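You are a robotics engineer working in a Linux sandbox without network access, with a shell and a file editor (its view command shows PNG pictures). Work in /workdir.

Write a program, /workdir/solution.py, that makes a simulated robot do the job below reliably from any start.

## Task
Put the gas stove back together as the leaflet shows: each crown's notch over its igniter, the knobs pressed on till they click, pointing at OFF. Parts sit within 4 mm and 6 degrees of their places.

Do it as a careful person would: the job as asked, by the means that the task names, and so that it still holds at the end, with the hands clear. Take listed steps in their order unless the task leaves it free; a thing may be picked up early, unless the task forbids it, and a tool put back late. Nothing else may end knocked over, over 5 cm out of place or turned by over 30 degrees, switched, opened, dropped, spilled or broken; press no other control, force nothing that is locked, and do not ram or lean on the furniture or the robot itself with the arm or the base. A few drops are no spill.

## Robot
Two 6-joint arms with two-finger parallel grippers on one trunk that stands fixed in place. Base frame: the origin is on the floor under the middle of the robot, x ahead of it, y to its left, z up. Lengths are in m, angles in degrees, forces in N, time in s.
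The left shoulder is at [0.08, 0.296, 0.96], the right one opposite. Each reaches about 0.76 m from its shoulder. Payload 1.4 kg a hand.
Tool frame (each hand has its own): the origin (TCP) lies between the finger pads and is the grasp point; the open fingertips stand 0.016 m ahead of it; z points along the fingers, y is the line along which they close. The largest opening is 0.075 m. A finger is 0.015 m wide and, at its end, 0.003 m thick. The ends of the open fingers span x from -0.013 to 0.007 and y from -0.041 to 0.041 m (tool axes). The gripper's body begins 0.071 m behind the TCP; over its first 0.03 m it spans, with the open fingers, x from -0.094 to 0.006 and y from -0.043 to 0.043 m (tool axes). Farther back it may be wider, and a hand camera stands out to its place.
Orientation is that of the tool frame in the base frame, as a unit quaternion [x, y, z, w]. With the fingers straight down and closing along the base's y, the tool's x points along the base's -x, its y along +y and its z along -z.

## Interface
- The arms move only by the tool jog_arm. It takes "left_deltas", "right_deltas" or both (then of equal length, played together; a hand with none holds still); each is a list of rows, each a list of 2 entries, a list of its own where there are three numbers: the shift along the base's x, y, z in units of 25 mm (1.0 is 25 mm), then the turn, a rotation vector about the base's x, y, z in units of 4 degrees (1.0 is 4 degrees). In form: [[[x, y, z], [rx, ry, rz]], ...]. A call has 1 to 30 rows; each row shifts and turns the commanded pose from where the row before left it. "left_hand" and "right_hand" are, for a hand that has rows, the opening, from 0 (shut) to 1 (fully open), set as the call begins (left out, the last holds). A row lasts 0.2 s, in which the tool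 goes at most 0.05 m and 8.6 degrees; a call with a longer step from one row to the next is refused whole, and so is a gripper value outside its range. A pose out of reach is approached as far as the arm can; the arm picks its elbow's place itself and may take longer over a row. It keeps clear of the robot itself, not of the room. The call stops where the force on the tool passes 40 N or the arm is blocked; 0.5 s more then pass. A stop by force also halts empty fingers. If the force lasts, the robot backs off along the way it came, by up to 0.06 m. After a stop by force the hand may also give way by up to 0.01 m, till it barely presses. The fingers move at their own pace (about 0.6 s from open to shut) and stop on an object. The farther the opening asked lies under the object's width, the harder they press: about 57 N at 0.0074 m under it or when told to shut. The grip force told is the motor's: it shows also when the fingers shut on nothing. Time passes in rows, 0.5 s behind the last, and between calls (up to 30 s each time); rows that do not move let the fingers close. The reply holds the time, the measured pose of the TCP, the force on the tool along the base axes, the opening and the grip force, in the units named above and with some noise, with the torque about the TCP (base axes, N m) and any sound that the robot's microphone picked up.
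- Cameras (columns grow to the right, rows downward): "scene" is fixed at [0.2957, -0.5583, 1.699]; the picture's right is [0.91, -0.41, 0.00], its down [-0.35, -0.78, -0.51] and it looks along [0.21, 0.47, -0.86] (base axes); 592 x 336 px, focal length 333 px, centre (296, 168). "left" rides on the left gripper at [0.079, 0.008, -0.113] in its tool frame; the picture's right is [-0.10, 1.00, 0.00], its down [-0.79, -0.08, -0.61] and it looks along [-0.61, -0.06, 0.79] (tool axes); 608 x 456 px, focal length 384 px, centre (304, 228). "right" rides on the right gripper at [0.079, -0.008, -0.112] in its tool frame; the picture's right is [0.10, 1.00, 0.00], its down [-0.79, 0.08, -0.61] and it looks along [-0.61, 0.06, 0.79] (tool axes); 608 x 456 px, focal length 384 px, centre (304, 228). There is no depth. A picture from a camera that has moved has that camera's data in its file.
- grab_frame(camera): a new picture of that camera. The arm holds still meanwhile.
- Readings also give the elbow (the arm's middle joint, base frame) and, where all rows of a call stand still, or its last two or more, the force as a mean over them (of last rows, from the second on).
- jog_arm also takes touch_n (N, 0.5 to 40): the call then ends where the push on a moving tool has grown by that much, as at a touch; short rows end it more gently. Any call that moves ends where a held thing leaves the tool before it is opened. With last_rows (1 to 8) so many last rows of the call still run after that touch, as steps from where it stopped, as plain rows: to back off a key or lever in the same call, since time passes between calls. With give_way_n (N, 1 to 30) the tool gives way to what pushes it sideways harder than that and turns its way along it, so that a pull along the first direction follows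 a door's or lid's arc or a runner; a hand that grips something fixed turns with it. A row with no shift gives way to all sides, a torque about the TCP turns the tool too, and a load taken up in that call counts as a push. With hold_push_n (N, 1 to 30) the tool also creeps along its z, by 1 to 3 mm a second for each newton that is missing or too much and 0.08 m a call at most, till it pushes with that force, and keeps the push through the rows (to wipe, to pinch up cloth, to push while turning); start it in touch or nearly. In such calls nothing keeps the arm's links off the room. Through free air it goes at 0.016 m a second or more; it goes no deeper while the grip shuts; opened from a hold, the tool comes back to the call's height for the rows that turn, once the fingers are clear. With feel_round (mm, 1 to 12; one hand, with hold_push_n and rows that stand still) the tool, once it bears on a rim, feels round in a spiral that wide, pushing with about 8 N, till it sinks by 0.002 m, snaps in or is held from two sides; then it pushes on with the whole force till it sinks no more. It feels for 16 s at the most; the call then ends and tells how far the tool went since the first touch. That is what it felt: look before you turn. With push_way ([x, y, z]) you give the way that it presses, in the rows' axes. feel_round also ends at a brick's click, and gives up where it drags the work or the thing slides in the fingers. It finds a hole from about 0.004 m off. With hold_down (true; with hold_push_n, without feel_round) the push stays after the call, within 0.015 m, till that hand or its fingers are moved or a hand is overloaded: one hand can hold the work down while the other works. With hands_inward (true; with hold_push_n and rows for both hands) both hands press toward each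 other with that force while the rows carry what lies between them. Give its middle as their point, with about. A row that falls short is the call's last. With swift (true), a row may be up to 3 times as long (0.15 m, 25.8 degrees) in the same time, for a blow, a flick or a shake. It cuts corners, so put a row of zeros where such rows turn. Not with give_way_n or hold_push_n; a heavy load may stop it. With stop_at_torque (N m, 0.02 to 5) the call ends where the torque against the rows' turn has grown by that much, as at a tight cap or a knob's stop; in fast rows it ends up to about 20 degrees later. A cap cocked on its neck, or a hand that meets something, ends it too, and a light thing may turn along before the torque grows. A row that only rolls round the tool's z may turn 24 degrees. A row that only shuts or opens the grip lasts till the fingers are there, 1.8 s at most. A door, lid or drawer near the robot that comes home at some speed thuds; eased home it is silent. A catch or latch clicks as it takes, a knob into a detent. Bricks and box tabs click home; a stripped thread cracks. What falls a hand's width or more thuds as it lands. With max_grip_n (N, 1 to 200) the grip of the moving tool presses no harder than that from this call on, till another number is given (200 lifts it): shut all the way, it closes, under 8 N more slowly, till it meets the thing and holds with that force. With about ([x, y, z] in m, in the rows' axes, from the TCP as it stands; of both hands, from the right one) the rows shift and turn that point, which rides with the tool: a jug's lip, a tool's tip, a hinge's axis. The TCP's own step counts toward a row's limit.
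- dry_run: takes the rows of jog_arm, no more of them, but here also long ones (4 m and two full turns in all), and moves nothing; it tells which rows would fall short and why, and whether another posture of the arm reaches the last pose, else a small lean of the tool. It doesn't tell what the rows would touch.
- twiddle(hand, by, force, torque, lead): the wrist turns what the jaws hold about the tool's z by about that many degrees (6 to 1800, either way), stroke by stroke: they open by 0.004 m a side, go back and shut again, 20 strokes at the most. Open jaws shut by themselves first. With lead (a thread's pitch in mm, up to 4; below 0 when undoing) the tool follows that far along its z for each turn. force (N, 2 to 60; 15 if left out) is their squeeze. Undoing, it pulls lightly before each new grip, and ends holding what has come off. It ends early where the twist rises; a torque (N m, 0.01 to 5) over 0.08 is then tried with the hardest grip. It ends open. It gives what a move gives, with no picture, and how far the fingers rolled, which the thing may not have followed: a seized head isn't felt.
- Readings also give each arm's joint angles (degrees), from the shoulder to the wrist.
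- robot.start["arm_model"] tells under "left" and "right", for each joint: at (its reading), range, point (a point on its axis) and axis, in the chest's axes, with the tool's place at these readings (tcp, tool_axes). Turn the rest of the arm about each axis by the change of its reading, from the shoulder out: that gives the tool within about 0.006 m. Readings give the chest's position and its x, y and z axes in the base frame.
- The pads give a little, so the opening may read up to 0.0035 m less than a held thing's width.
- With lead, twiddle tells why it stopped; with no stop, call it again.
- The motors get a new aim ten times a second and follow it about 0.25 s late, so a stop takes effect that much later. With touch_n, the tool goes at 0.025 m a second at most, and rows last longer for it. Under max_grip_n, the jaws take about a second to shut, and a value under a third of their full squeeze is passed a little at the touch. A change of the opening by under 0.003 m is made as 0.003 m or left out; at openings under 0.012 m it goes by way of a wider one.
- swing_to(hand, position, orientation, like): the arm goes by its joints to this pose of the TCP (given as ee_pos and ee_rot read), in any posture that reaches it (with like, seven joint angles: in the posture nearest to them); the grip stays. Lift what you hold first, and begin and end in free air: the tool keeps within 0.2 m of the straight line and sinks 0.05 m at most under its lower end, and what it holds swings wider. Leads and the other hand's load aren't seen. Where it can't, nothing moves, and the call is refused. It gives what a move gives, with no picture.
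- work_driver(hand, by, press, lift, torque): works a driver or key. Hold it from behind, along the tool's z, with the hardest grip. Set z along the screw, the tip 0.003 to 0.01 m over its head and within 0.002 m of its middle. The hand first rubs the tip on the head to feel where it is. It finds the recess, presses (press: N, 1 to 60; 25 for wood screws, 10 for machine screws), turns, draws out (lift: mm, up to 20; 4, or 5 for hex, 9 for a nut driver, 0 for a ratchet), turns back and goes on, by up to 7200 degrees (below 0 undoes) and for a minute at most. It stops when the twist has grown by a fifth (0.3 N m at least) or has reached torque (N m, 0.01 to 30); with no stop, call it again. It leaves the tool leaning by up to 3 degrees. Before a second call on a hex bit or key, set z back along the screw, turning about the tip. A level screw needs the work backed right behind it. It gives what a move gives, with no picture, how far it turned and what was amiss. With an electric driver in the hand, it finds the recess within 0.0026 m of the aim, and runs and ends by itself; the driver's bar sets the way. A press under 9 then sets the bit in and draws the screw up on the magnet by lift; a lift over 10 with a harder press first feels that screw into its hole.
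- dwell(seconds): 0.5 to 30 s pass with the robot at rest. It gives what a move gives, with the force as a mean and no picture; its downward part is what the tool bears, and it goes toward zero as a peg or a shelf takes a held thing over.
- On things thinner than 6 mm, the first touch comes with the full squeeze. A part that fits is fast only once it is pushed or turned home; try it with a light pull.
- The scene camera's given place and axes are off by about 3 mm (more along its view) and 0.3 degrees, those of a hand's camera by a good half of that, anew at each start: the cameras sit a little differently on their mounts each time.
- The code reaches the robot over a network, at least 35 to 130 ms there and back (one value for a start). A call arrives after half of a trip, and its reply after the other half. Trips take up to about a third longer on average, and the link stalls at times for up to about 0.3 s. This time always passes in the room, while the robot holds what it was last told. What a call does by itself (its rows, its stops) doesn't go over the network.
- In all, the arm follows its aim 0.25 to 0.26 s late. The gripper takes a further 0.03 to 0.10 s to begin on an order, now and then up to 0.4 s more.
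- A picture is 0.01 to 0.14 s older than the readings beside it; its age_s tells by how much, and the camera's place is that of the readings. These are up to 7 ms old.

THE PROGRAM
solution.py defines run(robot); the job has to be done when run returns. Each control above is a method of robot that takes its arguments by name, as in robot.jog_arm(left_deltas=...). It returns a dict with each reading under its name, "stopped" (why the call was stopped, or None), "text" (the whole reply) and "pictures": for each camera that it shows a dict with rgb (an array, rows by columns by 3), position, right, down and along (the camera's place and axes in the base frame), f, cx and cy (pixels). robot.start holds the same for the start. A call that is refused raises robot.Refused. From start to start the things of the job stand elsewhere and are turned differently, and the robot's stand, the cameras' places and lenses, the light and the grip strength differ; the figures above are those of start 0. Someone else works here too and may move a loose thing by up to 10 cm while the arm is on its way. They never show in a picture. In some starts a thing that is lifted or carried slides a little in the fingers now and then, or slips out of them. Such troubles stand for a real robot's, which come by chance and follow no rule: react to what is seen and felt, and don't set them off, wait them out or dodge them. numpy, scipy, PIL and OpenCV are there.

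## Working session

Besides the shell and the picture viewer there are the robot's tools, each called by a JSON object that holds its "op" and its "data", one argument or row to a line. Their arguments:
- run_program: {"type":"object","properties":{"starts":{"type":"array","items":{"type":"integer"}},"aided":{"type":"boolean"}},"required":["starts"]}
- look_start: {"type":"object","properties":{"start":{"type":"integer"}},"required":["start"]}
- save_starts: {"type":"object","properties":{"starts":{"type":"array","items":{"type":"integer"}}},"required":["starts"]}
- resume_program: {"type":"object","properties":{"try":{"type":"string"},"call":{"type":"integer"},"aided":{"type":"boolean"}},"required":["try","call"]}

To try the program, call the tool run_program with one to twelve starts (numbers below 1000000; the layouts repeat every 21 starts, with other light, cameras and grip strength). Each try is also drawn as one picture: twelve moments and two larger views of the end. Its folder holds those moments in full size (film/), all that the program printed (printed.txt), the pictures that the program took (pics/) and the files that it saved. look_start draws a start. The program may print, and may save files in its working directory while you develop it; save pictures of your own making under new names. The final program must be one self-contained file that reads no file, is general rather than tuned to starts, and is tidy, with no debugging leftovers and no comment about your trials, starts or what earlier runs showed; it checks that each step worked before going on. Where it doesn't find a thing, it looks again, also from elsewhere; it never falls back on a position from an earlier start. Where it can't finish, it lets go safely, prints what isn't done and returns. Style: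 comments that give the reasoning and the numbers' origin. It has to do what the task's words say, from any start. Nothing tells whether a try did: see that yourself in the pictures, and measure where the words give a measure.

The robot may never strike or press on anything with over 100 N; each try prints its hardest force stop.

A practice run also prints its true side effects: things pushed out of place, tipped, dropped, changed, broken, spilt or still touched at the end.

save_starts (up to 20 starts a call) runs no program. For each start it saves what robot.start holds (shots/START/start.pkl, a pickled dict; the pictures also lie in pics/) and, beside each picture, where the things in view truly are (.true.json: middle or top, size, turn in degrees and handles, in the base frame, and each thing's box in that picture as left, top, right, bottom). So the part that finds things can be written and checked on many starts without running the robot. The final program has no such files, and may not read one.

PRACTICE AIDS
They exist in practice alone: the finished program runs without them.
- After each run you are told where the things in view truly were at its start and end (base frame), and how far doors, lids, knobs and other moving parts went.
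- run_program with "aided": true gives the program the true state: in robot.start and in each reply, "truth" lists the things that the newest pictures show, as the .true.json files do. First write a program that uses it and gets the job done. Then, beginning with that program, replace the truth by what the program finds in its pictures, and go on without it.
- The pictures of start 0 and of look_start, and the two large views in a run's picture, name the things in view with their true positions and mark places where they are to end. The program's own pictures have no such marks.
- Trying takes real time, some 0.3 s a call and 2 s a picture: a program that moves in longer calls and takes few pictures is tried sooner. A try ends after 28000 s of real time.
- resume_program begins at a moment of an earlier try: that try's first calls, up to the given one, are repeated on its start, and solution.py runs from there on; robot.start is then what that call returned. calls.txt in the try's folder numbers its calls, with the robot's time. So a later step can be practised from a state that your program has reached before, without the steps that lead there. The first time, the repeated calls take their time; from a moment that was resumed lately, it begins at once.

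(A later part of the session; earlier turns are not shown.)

```bash
cd /workdir; ls; ls src dev runs; wc -l src/*.py dev/*.py; cat src/a_head.py src/b_shapes.py
```

```text
dev
pics
runs
shots
solution.py
src
start0
dev:
G.pkl
ba0.py
body.py
build.py
fing.py
fits.pkl
kin.py
lay.png
lay.py
lib.py
ov.py
ov.txt
ov0.png
ov18.png
ov9.png
rect.npy
s.png
s2.png
sCap.png
sCrown.png
sKnob.png
sSupport.png
sheet.py
t1.py
t2.py
t3.py
t4.py
t5.py
t6.py
t7.py
tail.py
u1.py
u2.py
u3.py
u4.py
u5.py
u6.py
u7.py
u8.py
u9.py
v0.py
x1.py
x1d.py
xlib.py

runs:
002_start1
004_start0
005_start0
006_start0
006_start1
006_start8
007_start0
007_start1
007_start8
008_start0
008_start1
008_start8

src:
a_head.py
b_shapes.py
c_vision.py
d_arm.py
e_world.py
   82 src/a_head.py
  265 src/b_shapes.py
  258 src/c_vision.py
  144 src/d_arm.py
   55 src/e_world.py
   32 dev/ba0.py
   33 dev/body.py
    6 dev/build.py
   28 dev/fing.py
   30 dev/kin.py
   30 dev/lay.py
   95 dev/lib.py
   18 dev/ov.py
   19 dev/sheet.py
    8 dev/t1.py
   16 dev/t2.py
   36 dev/t3.py
   36 dev/t4.py
   33 dev/t5.py
   22 dev/t6.py
   30 dev/t7.py
   22 dev/tail.py
   12 dev/u1.py
   15 dev/u2.py
   29 dev/u3.py
   25 dev/u4.py
   12 dev/u5.py
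   35 dev/u6.py
   19 dev/u7.py
   14 dev/u8.py
   24 dev/u9.py
  135 dev/v0.py
   53 dev/x1.py
    8 dev/x1d.py
   50 dev/xlib.py
 1729 total
"""Puts a three-burner gas stove together: crowns, caps, pan supports, knobs."""
import cv2
import numpy as np
from numpy.linalg import inv, norm
from scipy.ndimage import gaussian_filter1d
from scipy.optimize import least_squares
from scipy.spatial.transform import Rotation

MM = 0.001
X, Y, Z = 0, 1, 2


# ---------------------------------------------------------------- poses (4 x 4)

def shift(x=0.0, y=0.0, z=0.0):
    """A pure shift; arrays give a stack of poses."""
    t = np.stack(np.broadcast_arrays(x, y, z), -1)
    T = np.tile(np.eye(4), t.shape[:-1] + (1, 1))
    T[..., :3, 3] = t
    return T


def turn(axis, degrees):
    """A pure turn about X, Y or Z; an array gives a stack of poses."""
    a = np.radians(degrees)
    T = np.tile(np.eye(4), np.shape(a) + (1, 1))
    i, j = (axis + 1) % 3, (axis + 2) % 3
    T[..., i, i] = T[..., j, j] = np.cos(a)
    T[..., j, i], T[..., i, j] = np.sin(a), -np.sin(a)
    return T


def pose(rotation, position):
    T = np.eye(4)
    T[:3, :3], T[:3, 3] = rotation.as_matrix(), position
    return T


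def from_twist(v):
    """The pose of a shift (m) and a rotation vector (rad)."""
    return pose(Rotation.from_rotvec(v[3:]), v[:3])


def to_twist(T):
    return np.concatenate([T[..., :3, 3], Rotation.from_matrix(T[..., :3, :3]).as_rotvec()], -1)


def adjoint(T):
    """Carries a twist from the axes of T into the axes that T is given in."""
    R = T[:3, :3]
    return np.block([[R, np.cross(T[:3, 3], R.T).T], [np.zeros((3, 3)), R]])


def spread(mm, degrees):
    """Standard deviations of a twist, from mm and degrees (one figure or three each)."""
    return np.r_[np.ones(3) * mm * MM, np.radians(np.ones(3) * degrees)]


def apply(T, points):
    return np.asarray(points) @ T[:3, :3].T + T[:3, 3]


def unit(v):
    return v / (norm(v, axis=-1, keepdims=True) + 1e-12)


def wrap(degrees, period=360):
    return (degrees + period / 2) % period - period / 2


def yaw_of(T):
    return np.degrees(np.arctan2(T[1, 0] - T[0, 1], T[0, 0] + T[1, 1]))


def tilt_of(T):
    return np.degrees(np.arccos(np.clip(T[2, 2], -1, 1)))


def level(x, y, z, yaw):
    return shift(x, y, z) @ turn(Z, yaw)


# ---------------------------------------------------------------- shapes
#
# A solid is a box (x0, x1, y0, y1, z0, z1) or an upright cylinder (x, y, r, z0, z1).
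# An edge sample is a row: point (3), tangent (3), contrast. Contrast +1 says that it is
# brighter to the right of the tangent as the camera sees it, -1 darker, 0 just different.

def solids(*in_mm):
    return [np.array(s, float) * MM for s in in_mm]


def corners(s):
    """Points whose hull is the solid."""
    if len(s) == 5:
        return np.vstack([ring(*s[:3], z, 16, 0)[:, :3] for z in s[3:]])
    return np.array([(x, y, z) for x in s[:2] for y in s[2:4] for z in s[4:]])


def line(a, b, count, contrast, trim=0.1):
    a, b = np.array(a, float), np.array(b, float)
    along = np.linspace(trim, 1 - trim, count + 2)[1:-1, None]
    return np.c_[a + (b - a) * along, np.tile(unit(b - a), (count, 1)), np.full(count, contrast)]


def ring(x, y, r, z, count, contrast):
    a = (np.arange(count) + 0.5) * 2 * np.pi / count
    c, s = np.cos(a), np.sin(a)
    return np.c_[x + r * c, y + r * s, np.full(count, z), -s, c, 0 * a, np.full(count, contrast)]


def rectangle(x0, x1, y0, y1):
    """Its sides as pairs of corners, anticlockwise."""
    points = np.array([(x0, y0), (x1, y0), (x1, y1), (x0, y1)])
    return list(zip(points, np.roll(points, -1, 0)))


def rightward(edges, eye):
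    """Unit vectors square to the line of sight, to the right of each tangent."""
    return unit(np.cross(edges[:, :3] - eye, edges[:, 3:6]))


def hidden(points, eye, bodies, margin=0.0):
    """Which of the points have one of the solids between them and the eye."""
    ray = eye - points
    ray = np.where(np.abs(ray) < 1e-9, 1e-9, ray)
    result = np.zeros(len(points), bool)
    for s in bodies:
        if len(s) == 5:
            off = points[:, :2] - s[:2]
            a, b = (ray[:, :2] ** 2).sum(1), (off * ray[:, :2]).sum(1)
            half = np.sqrt(np.maximum(b * b - a * ((off ** 2).sum(1) - (s[2] + margin) ** 2), 0))
            first = np.c_[(-b - half) / a, (s[3] - margin - points[:, 2]) / ray[:, 2]]
            last = np.c_[(-b + half) / a, (s[4] + margin - points[:, 2]) / ray[:, 2]]
        else:
            first, last = (s[0::2] - margin - points) / ray, (s[1::2] + margin - points) / ray
        enter, leave = np.minimum(first, last).max(1), np.maximum(first, last).min(1)
        result |= np.minimum(leave, 1) > np.maximum(enter, 0) + 1e-6
    return result


def contour(s, eye, step):
    """The outline of one solid as seen from the eye, with the outside to the right."""
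    if len(s) == 5:
        x, y, r, z0, z1 = s
        rim = ring(x, y, r, z1, max(12, int(2 * np.pi * r / step)), 1)
        near = ((eye[:2] - rim[:, :2]) * (rim[:, :2] - s[:2])).sum(1) > 0
        rim[:, 2] = np.where(near, z0 if eye[2] > z0 else z1, z1 if eye[2] > z1 else z0)
        pieces, middle = [rim], np.array([x, y, (z0 + z1) / 2])
        toward = eye[:2] - s[:2]
        if norm(toward) > 1.2 * r:
            for side in (1, -1):
                a = np.arctan2(toward[1], toward[0]) + side * np.arccos(r / norm(toward))
                foot = s[:2] + r * np.array([np.cos(a), np.sin(a)])
                pieces.append(line((*foot, z0), (*foot, z1), int(1.5 * (z1 - z0) / step), 1))
    else:
        limits = s.reshape(3, 2)
        pieces, middle = [], limits.mean(1)
        facing = np.c_[eye < limits[:, 0], eye > limits[:, 1]]
        for k, m, n in np.ndindex(3, 2, 2):
            i, j = (k + 1) % 3, (k + 2) % 3
            if facing[i, m] != facing[j, n]:
                ends = np.empty((2, 3))
                ends[:, k], ends[:, i], ends[:, j] = limits[k], limits[i, m], limits[j, n]
                pieces.append(line(*ends, max(1, int(np.ptp(limits[k]) / step)), 1, 0.03))
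    edges = np.vstack(pieces)
    edges[((edges[:, :3] - middle) * rightward(edges, eye)).sum(1) < 0, 3:6] *= -1
    return edges


def silhouette(bodies, eye, step, rounding=0.0, contrast=1):
    """The outline of the solids together, their edges rounded by that radius."""
    cores = [s + rounding * np.array((0, 0, -1, 1, -1) if len(s) == 5 else (1, -1) * 3) for s in bodies]
    edges = np.vstack([contour(s, eye, step) for s in cores])
    out = rightward(edges, eye)
    edges[:, :3] += rounding * out
    edges[:, 6] = contrast
    # Keep a sample only where the background shows 1.5 mm beside it.
    return edges[~hidden(2 * (edges[:, :3] + 1.5 * MM * out) - eye, eye, bodies)]


# The parts' sizes are measured from close-ups. Every origin lies under the part's middle.
#   bodies    the solids it is made of
#   rims      circles (radius, height) that give it away in a picture
#   mark      points on its top that show which way it is turned, and points on both sides of them
#   period    the turn after which it looks the same (0: any)
#   seat      y and z of its origin on the stove, entry: how far above that it can first touch
#   ways      headings of the hand (about the part's z, from its x) from which it can be gripped
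#   tip       where the fingertips go: how far short of its middle, and how high
#   width     what lies between the fingers then

class Crown:
    """A brass disc on a stub that goes into the burner's cup; its notch lies toward -y."""
    period, height = 360, 22 * MM
    stub, under, bore, chamfer, notch, notch_depth = 9 * MM, 12.5 * MM, 10.6 * MM, 1.0 * MM, 4 * MM, 7.3 * MM
    seat, entry, tip = (35 * MM, -3.7 * MM), 12.5 * MM, (0, 7 * MM)
    # Not with a pad on the notch.
    ways = [way for way in range(0, 360, 10) if abs(wrap(way, 180)) > 25]

    def __init__(self, size, diameter):
        self.name, self.radius, self.width = size + " crown", diameter / 2 * MM, diameter * MM
        self.rims = [(self.radius, self.height), (self.bore, self.height)]
        self.mark = np.array([[(x + dx, depth * MM - self.radius - x * x / self.width, self.height)
                               for dx in (-MM, MM) for depth in (2.5, 4, 5.5)] for x in (0, -7 * MM, 7 * MM)])

    @property
    def bodies(self):
        return [np.array((0, 0, self.radius, self.under, self.height)), np.array((0, 0, self.stub, 0, self.under))]

    def edges(self, eye):
        r, top, w, c = self.radius, self.height, self.notch, self.chamfer
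        # Brass may be brighter or darker than what lies behind it, so any contrast will do.
        rim = ring(0, 0, r, top, 48, 0)
        rim = rim[((eye[:2] - rim[:, :2]) * rim[:, :2]).sum(1) > 0]
        outer = np.vstack([silhouette(self.bodies, eye, 3 * MM, contrast=0), rim])
        outer = outer[(np.abs(outer[:, X]) > w + MM) | (outer[:, Y] > 0) | (outer[:, Z] < self.under - MM)]
        # The dark of the bore ends at the chamfer's foot, or at its brim where that hides the foot.
        foot, brim = ring(0, 0, self.bore, top - c, 20, 1), ring(0, 0, self.bore + c, top, 20, 1)
        sight = eye - foot[:, :3]
        covered = norm(foot[:, :2] + sight[:, :2] * c / sight[:, Z:], axis=1) > self.bore + c
        mouth, back = -np.sqrt(r * r - w * w), self.notch_depth - r
        return np.vstack([outer, np.where(covered[:, None], brim, foot), line((-w, back, top), (w, back, top), 3, 0)]
                         + [line((x, mouth, top), (x, back, top), 4, 0) for x in (-w, w)])


class Cap:
    """A black disc on a stub that goes into the crown's bore."""
    period, height, mark = 0, 13 * MM, None
    stub, under, rounding = 9 * MM, 7.3 * MM, 1.5 * MM
    seat, entry, tip = (35 * MM, 11 * MM), 7.3 * MM, (0, 4.5 * MM)
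    ways = list(range(0, 360, 10))

    def __init__(self, size, diameter):
        self.name, self.radius, self.width = size + " cap", diameter / 2 * MM, diameter * MM
        self.rims = [(self.radius, 10 * MM)]

    @property
    def bodies(self):
        return [np.array((0, 0, self.radius, self.under, self.height)), np.array((0, 0, self.stub, 0, self.under + 3 * MM))]

    def edges(self, eye):
        return silhouette(self.bodies, eye, 3 * MM, self.rounding)


class Support:
    """A square frame that lies in the burner's well, with four posts and four prongs."""
    name, period, radius, height, mark, rims = "pan support", 90, 79 * MM, 43.3 * MM, None, None
    outer, inner, frame, bar, under, reach = 55.6 * MM, 49.9 * MM, 8.2 * MM, 2.8 * MM, 33.3 * MM, 18.2 * MM
    seat, entry, tip, width = (35 * MM, -4.9 * MM), 4.9 * MM, (30 * MM, 32 * MM), 6 * MM
    ways = [0, 90, 180, 270]  # by the nearest prong

    @property
    def bodies(self):
        a, b, w = self.inner, self.outer, self.bar
        one = [(-b, b, a, b, 0, self.frame), (-w, w, a, b, 0, self.height), (-w, w, self.reach, b, self.under, self.height)]
        two = one + [(x0, x1, -y1, -y0, z0, z1) for x0, x1, y0, y1, z0, z1 in one]
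        return list(np.array(two + [(y0, y1, x0, x1, z0, z1) for x0, x1, y0, y1, z0, z1 in two]))

    def edges(self, eye):
        return silhouette(self.bodies, eye, 7 * MM)


class Knob:
    """A black skirt with a ridge; the white pointer on the ridge lies toward +y."""
    name, period, radius, height = "knob", 360, 17.8 * MM, 22 * MM
    skirt, half, length, rounding = 6.5 * MM, 5.4 * MM, 16 * MM, 0.8 * MM
    pointer, pointer_from, pointer_to = 1.6 * MM, 0.8 * MM, 14.7 * MM
    rims = [(radius, 3 * MM)]
    mark = np.array([[(x, y, 22) for y in (4, 6, 8, 10, 12)] for x in (0, -3.6, 3.6)]) * MM
    seat, entry, tip, width = (-75.7 * MM, 3.3 * MM), 10.7 * MM, (0, 9.5 * MM), 11 * MM
    ways = [90, 270]  # by the ridge

    @property
    def bodies(self):
        return [np.array((0, 0, self.radius, 0, self.skirt)),
                np.array((-self.half, self.half, -self.length, self.length, MM, self.height))]

    def edges(self, eye):
        pointer = [line((*a, self.height), (*b, self.height), 1 + int(norm(b - a) / (2.5 * MM)), -1)
                   for a, b in rectangle(-self.pointer, self.pointer, self.pointer_from, self.pointer_to)]
        return np.vstack([silhouette(self.bodies, eye, 2.5 * MM, self.rounding)] + pointer)


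# The leaflet puts the burners large, small, medium from the left.
CROWNS = [Crown("large", 58), Crown("small", 44), Crown("medium", 51)]
CAPS = [Cap("large", 56.3), Cap("small", 42.3), Cap("medium", 49.3)]
SUPPORT, KNOB = Support(), Knob()
KINDS = CROWNS + CAPS + [SUPPORT, KNOB]


class Stove:
    """The bare stove; the origin is in the middle of its deck, x to the right, y to the back."""
    columns = np.array([-135, 0, 135]) * MM
    burner_y, spindle_y = 35 * MM, -75.7 * MM
    well, well_depth = 57.75 * MM, 4.9 * MM
    half_width, half_depth, skirt, height = 209.8 * MM, 110 * MM, 48.7 * MM, 57 * MM
    body = solids((-210, 210, -110, 111, -57, 0))
    cups = solids(*[(x, 35, 14.2, -4.9, 8.7) for x in columns / MM])
    igniters = solids(*[(x, 35 - ahead, 2, -4.9, 16) for x, ahead in zip(columns / MM, (25.7, 19.3, 22.2))])
    collars = solids(*[(x, -75.7, 8.7, 0, 3.25) for x in columns / MM])
    spindles = solids(*[(x, -75.7, 3.2, 3.25, 14) for x in columns / MM])
    # OFF, MAX and MIN round each spindle: middle of the ink (x, y, z) and half size of a window.
    words = np.array([(x + dx, -75.7 + dy, 0.7, a, b) for x in columns / MM for dx, dy, a, b in
                      ((-0.9, 32.45, 14, 7), (-33.85, 0, 11, 6), (-0.4, -25.9, 10, 6))]) * MM

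    def edges(self, eye):
        flat = []
        for x in self.columns:
            for a, b in rectangle(x - self.well, x + self.well, self.burner_y - self.well, self.burner_y + self.well):
                # A wall that faces the eye is as white as the deck: the contrast lies at its foot.
                facing = (eye[:2] - a) @ [a[1] - b[1], b[0] - a[0]] > 0
                flat.append(line((*a, 0), (*b, 0), 10 if facing else 16, 1, 0.05))
                if facing:
                    flat.append(line((*a, -self.well_depth), (*b, -self.well_depth), 10, 1, 0.05))
        for a, b in rectangle(-self.half_width, self.half_width, -self.half_depth, self.half_depth + 0.9 * MM):
            facing = (eye[:2] - a) @ [b[1] - a[1], a[0] - b[0]] > 0
            z = -self.skirt if facing else 0
            flat.append(line((*a, z), (*b, z), int(norm(b - a) / (13 * MM)), -1, 0.03))
        flat = np.vstack(flat)
        flat = flat[~hidden(flat[:, :3], eye, self.cups, 2 * MM)]
        edges = np.vstack([flat] + [contour(s, eye, 3 * MM) for s in self.cups + self.collars])
        return edges[~hidden(edges[:, :3], eye, self.igniters + self.spindles, 1.5 * MM)]


STOVE = Stove()


class Fingers:
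    """The fingertips' outline as the hand's own camera sees it (tool axes)."""
    # Ends of the straight stretches, y counted from the pad: pad's back, pad's end, outside twice.
    STRETCHES = np.array([[(-33.7, 0, -25), (-9.8, 0, 10)], [(-4, 0, 14.3), (5, 0, 14.4)],
                          [(7, 3.1, 10), (7, 7.4, -14)], [(7, 11.75, -24), (7, 19.3, -42)]]) * MM

    def __init__(self, gap):
        self.gap = gap

    def edges(self, eye):
        out = []
        for side in (1, -1):
            place = lambda points: (points + np.array([0, self.gap / 2, 0])) * [1, side, 1]
            edges = np.vstack([line(*place(ends), int(norm(ends[1] - ends[0]) / (2.5 * MM)), 1, 0) for ends in self.STRETCHES])
            inside = place(np.array([-3, 1, -3]) * MM)
            edges[((edges[:, :3] - inside) * rightward(edges, eye)).sum(1) < 0, 3:6] *= -1
            out.append(edges)
        return np.vstack(out)
```

```bash
cd /workdir; cat src/c_vision.py
```

```text
# ---------------------------------------------------------------- pictures

# What the hand hides of its own camera's picture: corners of a finger (tool axes, y from its
# pad) and of the rack that drives it.
FINGER = np.array([(7, 2.6, 14.4), (7, 7.8, -16), (7, 26.5, -59), (7, 27, -68), (-40, 25, -70),
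                   (-60, 0, -63), (-6.8, 0, 14.4), (7, 0, 14.4)]) * MM
RACK = np.array([(5, -35, -66), (5, 26, -66), (5, 26, -85), (5, -35, -85)]) * MM


def camera_pose(picture):
    axes = np.array([picture["right"], picture["down"], picture["along"]]).T
    return pose(Rotation.from_matrix(axes), picture["position"])


def sample(image, pixels):
    pixels = pixels.astype(np.float32)
    return cv2.remap(image, pixels[..., 0], pixels[..., 1], cv2.INTER_LINEAR, borderMode=cv2.BORDER_REPLICATE)


class View:
    """A hand camera's picture with a mask of what is not to be trusted in it."""

    def __init__(self, picture, arm):
        self.rgb = picture["rgb"].astype(np.float32)
        self.gray = self.rgb @ np.float32([0.2, 0.5, 0.3])
        self.focal, self.centre = picture["f"], np.array([picture["cx"], picture["cy"]]) - 0.5
        self.arm, self.gap = arm, arm.gap
        self.reading = camera_pose(picture) @ inv(arm.given_mount)
        self.unmask()

    @property
    def camera(self):
        return self.arm.true(self.reading) @ self.arm.mount

    def unmask(self, fingers_too=False):
        """Leaves only the picture's border and the hand masked."""
        self.mask = np.pad(np.zeros(np.array(self.gray.shape) - 6, np.uint8), 3, constant_values=1)
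        self.mask[-50:] = 1  # the gripper's body
        if not fingers_too:
            hand, near = inv(self.arm.mount), np.sign(self.arm.mount[Y, 3])
            for outline, side in ((FINGER, 1), (FINGER, -1), (RACK, near)):
                self.cover(apply(hand, (outline + [0, self.gap / 2, 0]) * [1, side, 1]), 4, convex=False)

    def project(self, points):
        return self.focal * points[..., :2] / np.maximum(points[..., 2:], MM) + self.centre

    def clear(self, pixels):
        at = np.clip(pixels.round(), 0, np.array(self.mask.shape[::-1]) - 1).astype(int)
        return self.mask[at[..., 1], at[..., 0]] == 0

    def cover(self, points, margin, convex=True):
        """Masks the polygon of these points (camera axes) and a margin in pixels."""
        if points[:, Z].min() > 10 * MM:
            polygon = self.project(points).round().astype(np.int32)
            polygon = cv2.convexHull(polygon) if convex else polygon
            cv2.fillPoly(self.mask, [polygon], 1)
            cv2.polylines(self.mask, [polygon], True, 1, 2 * margin)

    def cover_solids(self, bodies, T, margin=5):
        """Masks solids whose pose in the camera's axes is T."""
        for s in bodies:
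            self.cover(apply(T, corners(s)), margin)

    def trace(self, T, edges):
        """The pixels of the edge samples of a model at pose T, and their normals."""
        points = apply(T, edges[:, :3])
        pixels = self.project(points)
        along = unit(self.project(points + 0.1 * MM * edges[:, 3:6] @ T[:3, :3].T) - pixels)
        return pixels, np.c_[-along[:, 1], along[:, 0]]

    def seek(self, pixels, normals, contrast, reach):
        """How far along each normal the nearest strong edge lies, and its relative contrast."""
        steps = np.arange(-reach - 3, reach + 3.01, 0.5)
        spots = pixels[:, None] + normals[:, None] * steps[:, None]
        aside = (normals[:, ::-1] * [1, -1])[:, None]
        profile = sum(sample(self.rgb, spots + k * aside) for k in (-1.2, 0, 1.2)) / 3
        slope = 2 * gaussian_filter1d(profile, 1.6, axis=1, order=1)
        # JPEG-like colour is blurred, so brightness places an edge; colour only adds to it.
        bright = slope @ [0.2, 0.5, 0.3]
        score = np.where(contrast[:, None] == 0, norm(slope, axis=2) / np.sqrt(3), bright * contrast[:, None])
        relative = score / (gaussian_filter1d(profile.mean(2), 3, axis=1) + 25)
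        peak = (score[:, 1:-1] > score[:, :-2]) & (score[:, 1:-1] >= score[:, 2:])
        peak &= (np.abs(steps[1:-1]) <= reach) & self.clear(spots[:, 1:-1])
        merit = np.where(peak, relative[:, 1:-1] * np.exp(-0.5 * (steps[1:-1] / (0.8 * reach)) ** 2), 0)
        rows, best = np.arange(len(pixels)), merit.argmax(1) + 1
        a, b, c = (score[rows, best + k] for k in (-1, 0, 1))
        offset = steps[best] + np.clip(0.25 * (a - c) / np.minimum(a - 2 * b + c, -1e-6), -0.5, 0.5)
        return offset, np.where(merit.max(1) > 0, relative[rows, best], 0)

    def find_words(self, T):
        """The printed words that are in plain view, as (point on the stove, pixel) pairs."""
        eye = inv(T)[:3, 3]
        for word in STOVE.words[~hidden(STOVE.words[:, :3], eye, STOVE.spindles, 8 * MM)]:
            distance = norm(eye - word[:3])
            if distance > 0.28 or eye[Z] < 0.33 * distance:
                continue
            xs, ys = np.meshgrid(np.linspace(-1, 1, 57) * word[3], np.linspace(-1, 1, 29) * word[4])
            window = np.stack([xs, ys, 0 * xs], -1) + word[:3]
            pixels = self.project(apply(T, window))
            if not self.clear(pixels).all():
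                continue
            patch = sample(self.gray, pixels)
            paper = cv2.morphologyEx(cv2.GaussianBlur(patch, (0, 0), 1.5), cv2.MORPH_CLOSE, np.ones((21, 21)))
            ink = 1 - patch / (paper + 1)
            darkest = np.percentile(ink, 95)
            if darkest > 0.08:
                weight = np.clip(ink - 0.15 * darkest, 0, None)[..., None]
                yield word[:3], self.project(apply(T, (window * weight).sum((0, 1)) / weight.sum()))


class Fit:
    """A model laid on a picture's edges, starting from the pose T (camera axes).

    sigma says how far the pose may be off along and about the model's own axes. Results:
    T, info (what the picture alone tells of the pose), seen (samples in view) and share
    (the part of them that lies within a pixel of an edge).
    """
    FAINT = 0.025  # relative contrast under which a slope is grain or shading

    def __init__(self, view, model, T, sigma, reaches=(8, 4, 2.5, 2), start=None, axes=np.eye(4)):
        self.T, self.share, self.seen, self.in_view = T if start is None else start, 0.0, 0, 0.0
        stiffness = adjoint(axes).T @ np.diag(sigma ** -2.0) @ adjoint(axes)
        for reach in reaches:
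            edges = model.edges(inv(self.T)[:3, 3])
            pixels, normals = view.trace(self.T, edges)
            usable = view.clear(pixels)
            if usable.sum() < 8:
                return
            edges, pixels, normals = edges[usable], pixels[usable], normals[usable]
            offset, strength = view.seek(pixels, normals, edges[:, 6], reach)
            points, targets = edges[:, :3], pixels + normals * offset[:, None]
            trust = np.clip(strength / self.FAINT - 1, 0, 1)
            if model is STOVE and reach <= 4:
                # A word fixes a point both ways, as well as four edge samples do.
                for point, pixel in view.find_words(self.T):
                    points, targets = np.vstack([points, point, point]), np.vstack([targets, pixel, pixel])
                    normals, trust = np.vstack([normals, np.eye(2)]), np.r_[trust, 4, 4]
            for step in range(5):
                seen = apply(self.T, points)
                miss = ((targets - view.project(seen)) * normals).sum(1)
                gain = np.c_[normals, -(normals * seen[:, :2]).sum(1) / seen[:, Z]] * view.focal / seen[:, Z:]
                gain = gain @ self.T[:3, :3]
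                jacobian = np.c_[gain, np.cross(points, gain)]
                weight = trust / (1 + (miss / max(0.6, 0.5 * reach * 0.7 ** step)) ** 2) ** 2
                self.info = jacobian.T @ (jacobian * weight[:, None])
                pull = jacobian.T @ (weight * miss) + stiffness @ to_twist(inv(self.T) @ T)
                self.T = self.T @ from_twist(np.linalg.solve(self.info + stiffness, pull))
        self.points, self.targets, self.normals, self.weight = points, targets, normals, weight
        self.good = (np.abs(miss) < 1) & (trust > 0.3)
        self.share, self.seen, self.in_view = self.good.mean(), len(points), usable.mean()


class Slider:
    """Finds the small turn of the camera that best lays a model on the picture."""

    def __init__(self, view, reach):
        self.view, self.reach = view, reach
        smooth = cv2.GaussianBlur(np.log(view.gray + 25), (0, 0), 2.5)
        slopes = np.array([cv2.Sobel(smooth, -1, 1, 0), cv2.Sobel(smooth, -1, 0, 1)]) / 8 * (view.mask == 0)
        self.slopes = np.pad(slopes / (norm(slopes, axis=0) + 0.015), ((0, 0), (2 * reach,) * 2, (2 * reach,) * 2))

    def best(self, model, T, rolls=(0,)):
        view, reach = self.view, self.reach
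        edges, tried = model.edges(inv(T)[:3, 3]), []
        for roll in rolls:
            rolled = turn(Z, roll) @ T
            pixels, normals = view.trace(rolled, edges)
            near = (np.abs(pixels - view.centre) < view.centre + reach - 1).all(1)
            score = np.zeros((reach + 1, reach + 1), np.float32)
            for (u, v), n, contrast in zip((pixels[near] + reach).round().astype(int), np.float32(normals[near]), edges[near, 6]):
                patch = self.slopes[:, v:v + 2 * reach + 1:2, u:u + 2 * reach + 1:2]
                match = patch[0] * n[0] + patch[1] * n[1]
                score += (np.maximum(match, 0) if contrast > 0 else np.minimum(match, 0) if contrast else match) ** 2
            down, right = 2 * np.array(np.unravel_index(score.argmax(), score.shape)) - reach
            # Away from the picture's middle a turn shifts things some 10 % farther.
            tried.append((score.max(), from_twist(np.r_[0, 0, 0, -down, right, 0] * 0.9 / view.focal) @ rolled))
        return max(tried, key=lambda entry: entry[0])


def turns_of(view, kind, T):
    """The likeliest two turns about its z of a part at T, by how its mark stands out."""
    if kind.mark is None:
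        return [T]
    turned = T @ turn(Z, np.arange(0, 360, 2))
    points = np.einsum("tij,knj->tkni", turned[:, :3, :3], kind.mark) + T[:3, 3]
    pixels = view.project(points).reshape(len(turned), -1, 2)
    colour = np.log(sample(view.rgb, pixels) + 25).reshape(points.shape)
    score = norm(colour[:, 1:] - colour[:, :1], axis=-1).mean(2).min(1) * view.clear(pixels).all(1)
    score = gaussian_filter1d(score, 1.5, mode="wrap")
    peaks = np.flatnonzero((score > np.roll(score, 1)) & (score >= np.roll(score, -1)))
    return [turned[k] for k in sorted(peaks, key=lambda k: -score[k])[:2] if score[k] > 0.5 * score.max()] or [T]


def fit_standing(view, kind, T, doubt=4):
    """Fits a part that stands upright near T (base frame, doubt in mm), whichever way it is turned."""
    sigma = spread((doubt, doubt, 2), (0.4, 0.4, 8))
    T = inv(view.camera) @ T
    scale = view.focal * MM / T[Z, 3]  # pixels for a millimetre
    fit = Fit(view, kind, T, sigma, (max(4, doubt * scale), 4, 2.5))
    fits = [Fit(view, kind, T @ turn(Z, yaw_of(inv(T) @ start)), sigma, (4, 2.5, 2), start)
            for start in turns_of(view, kind, fit.T)]
    return max(fits, key=lambda fit: fit.share)


class Overhead:
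    """The picture redrawn from above on level planes, to search for parts standing at one height."""
    CELL, CELLS = 1.5 * MM, 480

    def __init__(self, view, floor):
        self.view, self.floor, self.camera, self.fields = view, floor, view.camera, {}
        ahead = unit(self.camera[:2, Z] - self.camera[:2, Y])
        self.origin = self.camera[:2, 3] + 0.27 * ahead - self.CELL * self.CELLS / 2

    def field(self, height):
        """Each cell's edge as a complex number: twice its direction, of size up to 1; and where it is seen."""
        if height not in self.fields:
            xs, ys = np.meshgrid(*(self.origin[:, None] + self.CELL * np.arange(self.CELLS)))
            points = apply(inv(self.camera), np.stack([xs, ys, np.full_like(xs, self.floor + height)], -1))
            pixels = self.view.project(points)
            # Farther off than 2.2 times the camera's height the view is too flat to tell anything.
            seen = self.view.clear(pixels) & (norm(points, axis=-1) < 2.2 * (self.camera[Z, 3] - self.floor))
            smooth = cv2.GaussianBlur(np.log(sample(self.view.rgb, pixels) + 25), (0, 0), 0.8)
            slope = (cv2.Sobel(smooth, -1, 1, 0) + 1j * cv2.Sobel(smooth, -1, 0, 1)) / 8
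            edge = (slope ** 2).mean(2) / ((np.abs(slope) ** 2).mean(2) + 0.03 ** 2) * seen
            self.fields[height] = edge, seen.astype(np.float32)
        return self.fields[height]

    def match(self, edges):
        """How well level edge samples fit at each cell, from -1 to 1."""
        total = weight = 0
        for height in np.unique(edges[:, Z]):
            own, (edge, seen) = edges[edges[:, Z] == height], self.field(height)
            size = int(np.abs(own[:, :2]).max() / self.CELL) + 2
            kernel = np.zeros((2 * size + 1,) * 2, np.complex64)
            columns, rows = (own[:, :2] / self.CELL).round().astype(int).T + size
            np.add.at(kernel, (rows, columns), -(own[:, 3] + 1j * own[:, 4]) ** 2)
            correlate = lambda image, part: cv2.filter2D(np.float32(image), -1, np.float32(part), borderType=cv2.BORDER_CONSTANT)
            total = total + correlate(edge.real, kernel.real) + correlate(edge.imag, kernel.imag)
            weight = weight + correlate(seen, np.abs(kernel))
        return total / np.maximum(weight, 0.75 * len(edges))

    def candidates(self, kind, count=5):
        """Poses (base frame) at which the outline of this kind of part shows best."""
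        if kind.rims:
            yaws, shapes = [0], [np.vstack([ring(0, 0, r, z, int(4000 * r), 0) for r, z in kind.rims])]
        else:
            yaws = np.arange(0, kind.period, 5)
            sides = np.vstack([line((*a, kind.frame / 2), (*b, kind.frame / 2), 50, 0, 0)
                               for half in (kind.inner - MM, kind.outer + MM) for a, b in rectangle(-half, half, -half, half)])
            shapes = [np.c_[apply(turn(Z, yaw), sides[:, :3]), apply(turn(Z, yaw), sides[:, 3:6])] for yaw in yaws]
        scores = np.array([self.match(shape) for shape in shapes])
        best = scores.max(0)
        rows, columns = np.nonzero((best == cv2.dilate(best, np.ones((21, 21)))) & (best > 0.25))
        order = np.argsort(-best[rows, columns])[:count]
        return [level(*(self.origin + self.CELL * np.array([c, r])), self.floor, yaws[scores[:, r, c].argmax()])
                for r, c in zip(rows[order], columns[order])]
```

```bash
cd /workdir; cat src/d_arm.py src/e_world.py
```

```text
# ---------------------------------------------------------------- arms

# Link lengths and the forearm's crank (degrees), read off robot.start["arm_model"].
HIP, UPPER_ARM, FOREARM, WRIST, CRANK = 0.02, 0.264, 0.2523, 0.074, 13.8
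WRIST_TO_TCP = shift(0.0445, 0, 0.1663)
# Swivel, shoulder, elbow, pitch, side, roll. The elbow's lower limit keeps the arm 7 mm short
# of straight, where it could no longer correct outward.
LOWEST = np.array([-120, -88, 33, -88, -88, -118])
HIGHEST = np.array([120, 118, 175, 88, 88, 118])


def hand_pose(position, heading, lean):
    """Fingers down, closing square to the heading, then leaning toward the heading."""
    return shift(*position) @ turn(Z, heading) @ turn(Y, 180 - np.asarray(lean))


class Arm:
    # The gap between read and true pose: an offset for each joint (degrees), a share of its
    # travel, sag of shoulder and elbow, and a twist of the tool. These are their spreads.
    ERROR_SPREAD = np.r_[0.7, 0.7, 0.7, 3, 3, 3, [0.01] * 6, 1.5, 1.5, spread(2.5, 0.3)]
    # Friction leaves each joint this far (degrees) behind its command.
    DRAG = np.array([0.1, 0.3, 0.2, 0.2, 0.2, 0.2])

    def __init__(self, robot, name):
        self.robot, self.name = robot, name
        self.side = 1 if name == "left" else -1
        start = robot.start
        self.base = np.array(start["chest position"]) + [*start["arm_model"][name]["point"][0][:2], 0]
        self.note(start)
        self.given_mount = self.mount = inv(self.reading) @ camera_pose(start["pictures"][name])
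        self.errors = np.zeros(len(self.ERROR_SPREAD))
        self.drift = np.zeros(6)  # the way each joint last moved

    def note(self, reply):
        self.reply = reply
        self.reading = pose(Rotation.from_quat(reply[self.name + "_ee_rot"]), reply[self.name + "_ee_pos"])
        self.gap, self.force = reply[self.name + "_finger_gap"], np.array(reply[self.name + "_force"])

    def forward(self, q):
        q = np.moveaxis(q, -1, 0)
        return (shift(*self.base) @ turn(Z, q[0]) @ shift(HIP) @ turn(Y, q[1]) @ shift(z=UPPER_ARM)
                @ turn(Y, q[2] - CRANK) @ shift(z=FOREARM) @ turn(Y, q[3] + CRANK) @ shift(z=WRIST)
                @ turn(X, q[4]) @ turn(Z, q[5]) @ WRIST_TO_TCP)

    def joints(self, T):
        """Joint angles for a pose, elbow up; out of reach gives a straight elbow."""
        wrist = (T @ inv(WRIST_TO_TCP))[..., :3, 3] - self.base
        swivel = np.degrees(np.arctan2(wrist[..., Y], wrist[..., X]))
        R = turn(Z, -swivel) @ T
        pitch = np.arctan2(R[..., 0, 2], -R[..., 2, 2])
        out = np.hypot(wrist[..., X], wrist[..., Y]) - HIP - WRIST * np.sin(pitch)
        up = wrist[..., Z] + WRIST * np.cos(pitch)
        bend = np.arccos(np.clip((out ** 2 + up ** 2 - UPPER_ARM ** 2 - FOREARM ** 2) / (2 * UPPER_ARM * FOREARM), -1, 1))
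        shoulder = np.degrees(np.arctan2(out, up) - np.arctan2(FOREARM * np.sin(bend), UPPER_ARM + FOREARM * np.cos(bend)))
        elbow = np.degrees(bend) + CRANK
        return np.stack([swivel, shoulder, elbow, 180 - np.degrees(pitch) - shoulder - elbow,
                         np.degrees(np.arcsin(np.clip(-R[..., 1, 2], -1, 1))),
                         np.degrees(np.arctan2(R[..., 1, 0], R[..., 1, 1]))], -1)

    def true(self, reading, errors=None):
        """Where the hand truly is when it reads so."""
        e = self.errors if errors is None else errors
        q = self.joints(reading)
        fixed = q + e[:6] + e[6:12] * (q - [0, 45, 85, 20, 0, 0])
        lever = FOREARM * np.sin(np.radians(q[..., 1] + q[..., 2] - CRANK))
        fixed[..., 1] += e[12] * (lever + UPPER_ARM * np.sin(np.radians(q[..., 1])) - 0.4)
        fixed[..., 2] += e[13] * (lever - 0.2)
        return self.forward(fixed) @ inv(self.forward(q)) @ reading @ from_twist(e[14:])

    def reading_for(self, T):
        """What must be read for the hand to be truly at T."""
        reading = T
        for _ in range(5):
            reading = reading @ inv(self.true(reading)) @ T
        return reading

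    @property
    def pose(self):
        return self.true(self.reading)

    def slack(self, T):
        """Degrees to the nearest joint limit at the true pose T; below 0 it is out of reach."""
        q = self.joints(self.reading_for(T))
        return np.minimum(q - LOWEST, HIGHEST - q).min(-1)

    def play(self, path, opening=None, rest=1, **options):
        """Shifts and turns the command as from each of these poses to the next."""
        path = np.array(path)
        shifts = np.diff(path[:, :3, 3], axis=0) / 0.025
        turns = Rotation.from_matrix(path[1:] [:, :3, :3] @ path[:-1, :3, :3].transpose(0, 2, 1)).as_rotvec(degrees=True) / 4
        rows = np.vstack([np.stack([shifts, turns], 1), np.zeros((rest, 2, 3))]).tolist()
        if opening is not None:
            options[self.name + "_hand"] = float(np.clip(opening / 0.075, 0, 1))
        for first in range(0, len(rows), 30):
            before = self.joints(self.reading)
            self.note(self.robot.jog_arm(**{self.name + "_deltas": rows[first:first + 30]}, **options))
            moved = self.joints(self.reading) - before
            self.drift = np.where(np.abs(moved) > 0.3, np.sign(moved), self.drift)
            if self.reply["stopped"] or any("out of reach" in key for key in self.reply):
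                return False
        return True

    def go(self, T, straight=True, pace=1.0, **options):
        """Moves to the true pose T, along a line or by the joints, easing in and out."""
        here, there = self.reading, self.reading_for(T)
        step = to_twist(inv(here) @ there)
        first, last = self.joints(here), self.joints(there)

        def path(count):
            shares = (1 - np.cos(np.linspace(0, np.pi, count + 1))) / 2
            if straight:
                return np.array([here @ from_twist(share * step) for share in shares])
            return self.forward(first + shares[:, None] * (last - first))

        # A row may go 50 mm and 8.6 degrees; pace 1 stays a fifth under that.
        fine = path(20)
        rates = to_twist(inv(fine[:-1]) @ fine[1:])
        need = 20 * max(norm(rates[:, :3], axis=1).max() / 0.04, np.degrees(norm(rates[:, 3:], axis=1).max()) / 7)
        return self.play(path(int(np.ceil(need / pace)) + 1), **options)

    def nudge(self, T, **options):
        """One short step to the true pose T, taking up the friction of joints that reverse."""
        now = self.joints(self.reading)
        wanted = self.joints(self.reading_for(T)) - now
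        way = np.where(np.abs(wanted) > [0.02, 0.04, 0.05, 0.15, 0.15, 0.2], np.sign(wanted), self.drift)
        step = wanted + 0.7 * self.DRAG * (way - self.drift)
        self.drift = way
        count = 1 + int(np.abs(step).max() / 1.5)
        return self.play(self.forward(now + np.linspace(0, 1, count + 1)[:, None] * step), **options)

    def settle(self, T, tolerance=0.5 * MM, tries=5):
        """Corrects until the hand rests at the true pose T."""
        for _ in range(tries):
            miss = to_twist(inv(self.pose) @ T)
            if norm(miss[:3]) < tolerance and norm(miss[3:]) < tolerance / 0.06:
                return True
            if not self.nudge(T):
                break
        return False

    def look(self):
        return View(self.robot.grab_frame(camera=self.name)["pictures"][self.name], self)


# ---------------------------------------------------------------- the stove as a calibration target

class Sighting:
    """The stove's pose in a hand's camera, and how much it says about the hand's pose."""

    def __init__(self, view, fit):
        self.arm, self.reading, self.T = view.arm, view.reading, fit.T
        carry = adjoint(self.arm.mount @ fit.T)
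        # Beyond the picture's own doubt, the arm's model leaves about 0.6 mm and 0.15 degrees.
        doubt = carry @ inv(fit.info + np.diag(spread(50, 10) ** -2)) @ carry.T + np.diag(spread(0.6, 0.15) ** 2)
        self.whiten = inv(np.linalg.cholesky(doubt))


def calibrate(arms, sightings, stove):
    """Fits the arms' errors and the level stove's pose to all sightings; returns that pose."""
    count = len(Arm.ERROR_SPREAD)
    groups = []
    for k, arm in enumerate(arms):
        own = [s for s in sightings if s.arm is arm]
        if own:
            groups.append((arm, slice(4 + k * count, 4 + (k + 1) * count), np.array([s.reading for s in own]),
                           inv(arm.mount @ np.array([s.T for s in own])), np.array([s.whiten for s in own])))

    def residuals(x):
        terms = [x[4:]]
        for arm, part, readings, hands, whiten in groups:
            miss = to_twist(inv(arm.true(readings, x[part] * Arm.ERROR_SPREAD)) @ level(*x[:4]) @ hands)
            miss = (whiten @ miss[..., None])[..., 0]
            # A sighting that is far out counts the less for it.
            terms.append((miss / (1 + (miss ** 2).sum(1, keepdims=True) / 25) ** 0.25).ravel())
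        return np.concatenate(terms)

    guess = np.concatenate([stove[:3, 3], [yaw_of(stove)]] + [arm.errors / Arm.ERROR_SPREAD for arm in arms])
    x = least_squares(residuals, guess, x_scale="jac", ftol=1e-4, max_nfev=15).x
    for arm, part, *_ in groups:
        arm.errors = x[part] * Arm.ERROR_SPREAD
    return level(*x[:4])


def search_stove(view, yaws):
    """Tries the stove at many places in front of the robot; returns the best fit or None."""
    slider, back = Slider(view, 60), inv(view.camera)
    tried = [slider.best(STOVE, back @ level(x, y, z, yaw), (-3, 3))
             for x in (0.5, 0.57, 0.64, 0.71) for y in (-0.2, -0.07, 0.06, 0.19) for z in (0.77, 0.82) for yaw in yaws]
    tried.sort(key=lambda entry: -entry[0])
    fits = [Fit(view, STOVE, T, spread(40, 8), (16, 12, 8, 5, 3, 2)) for _, T in tried[:12]]
    best = max(fits, key=lambda fit: fit.share ** 2 * fit.seen)
    return best if best.share > 0.6 and best.seen > 150 else None


def viewpoint(point, heading, lean, distance):
    """The hand's pose that shows the point from that far, in the clear below the fingertips."""
    return hand_pose(point, heading, lean) @ shift(distance * 0.407 - 0.079, 0, 0.1125 - distance * 0.914)
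```

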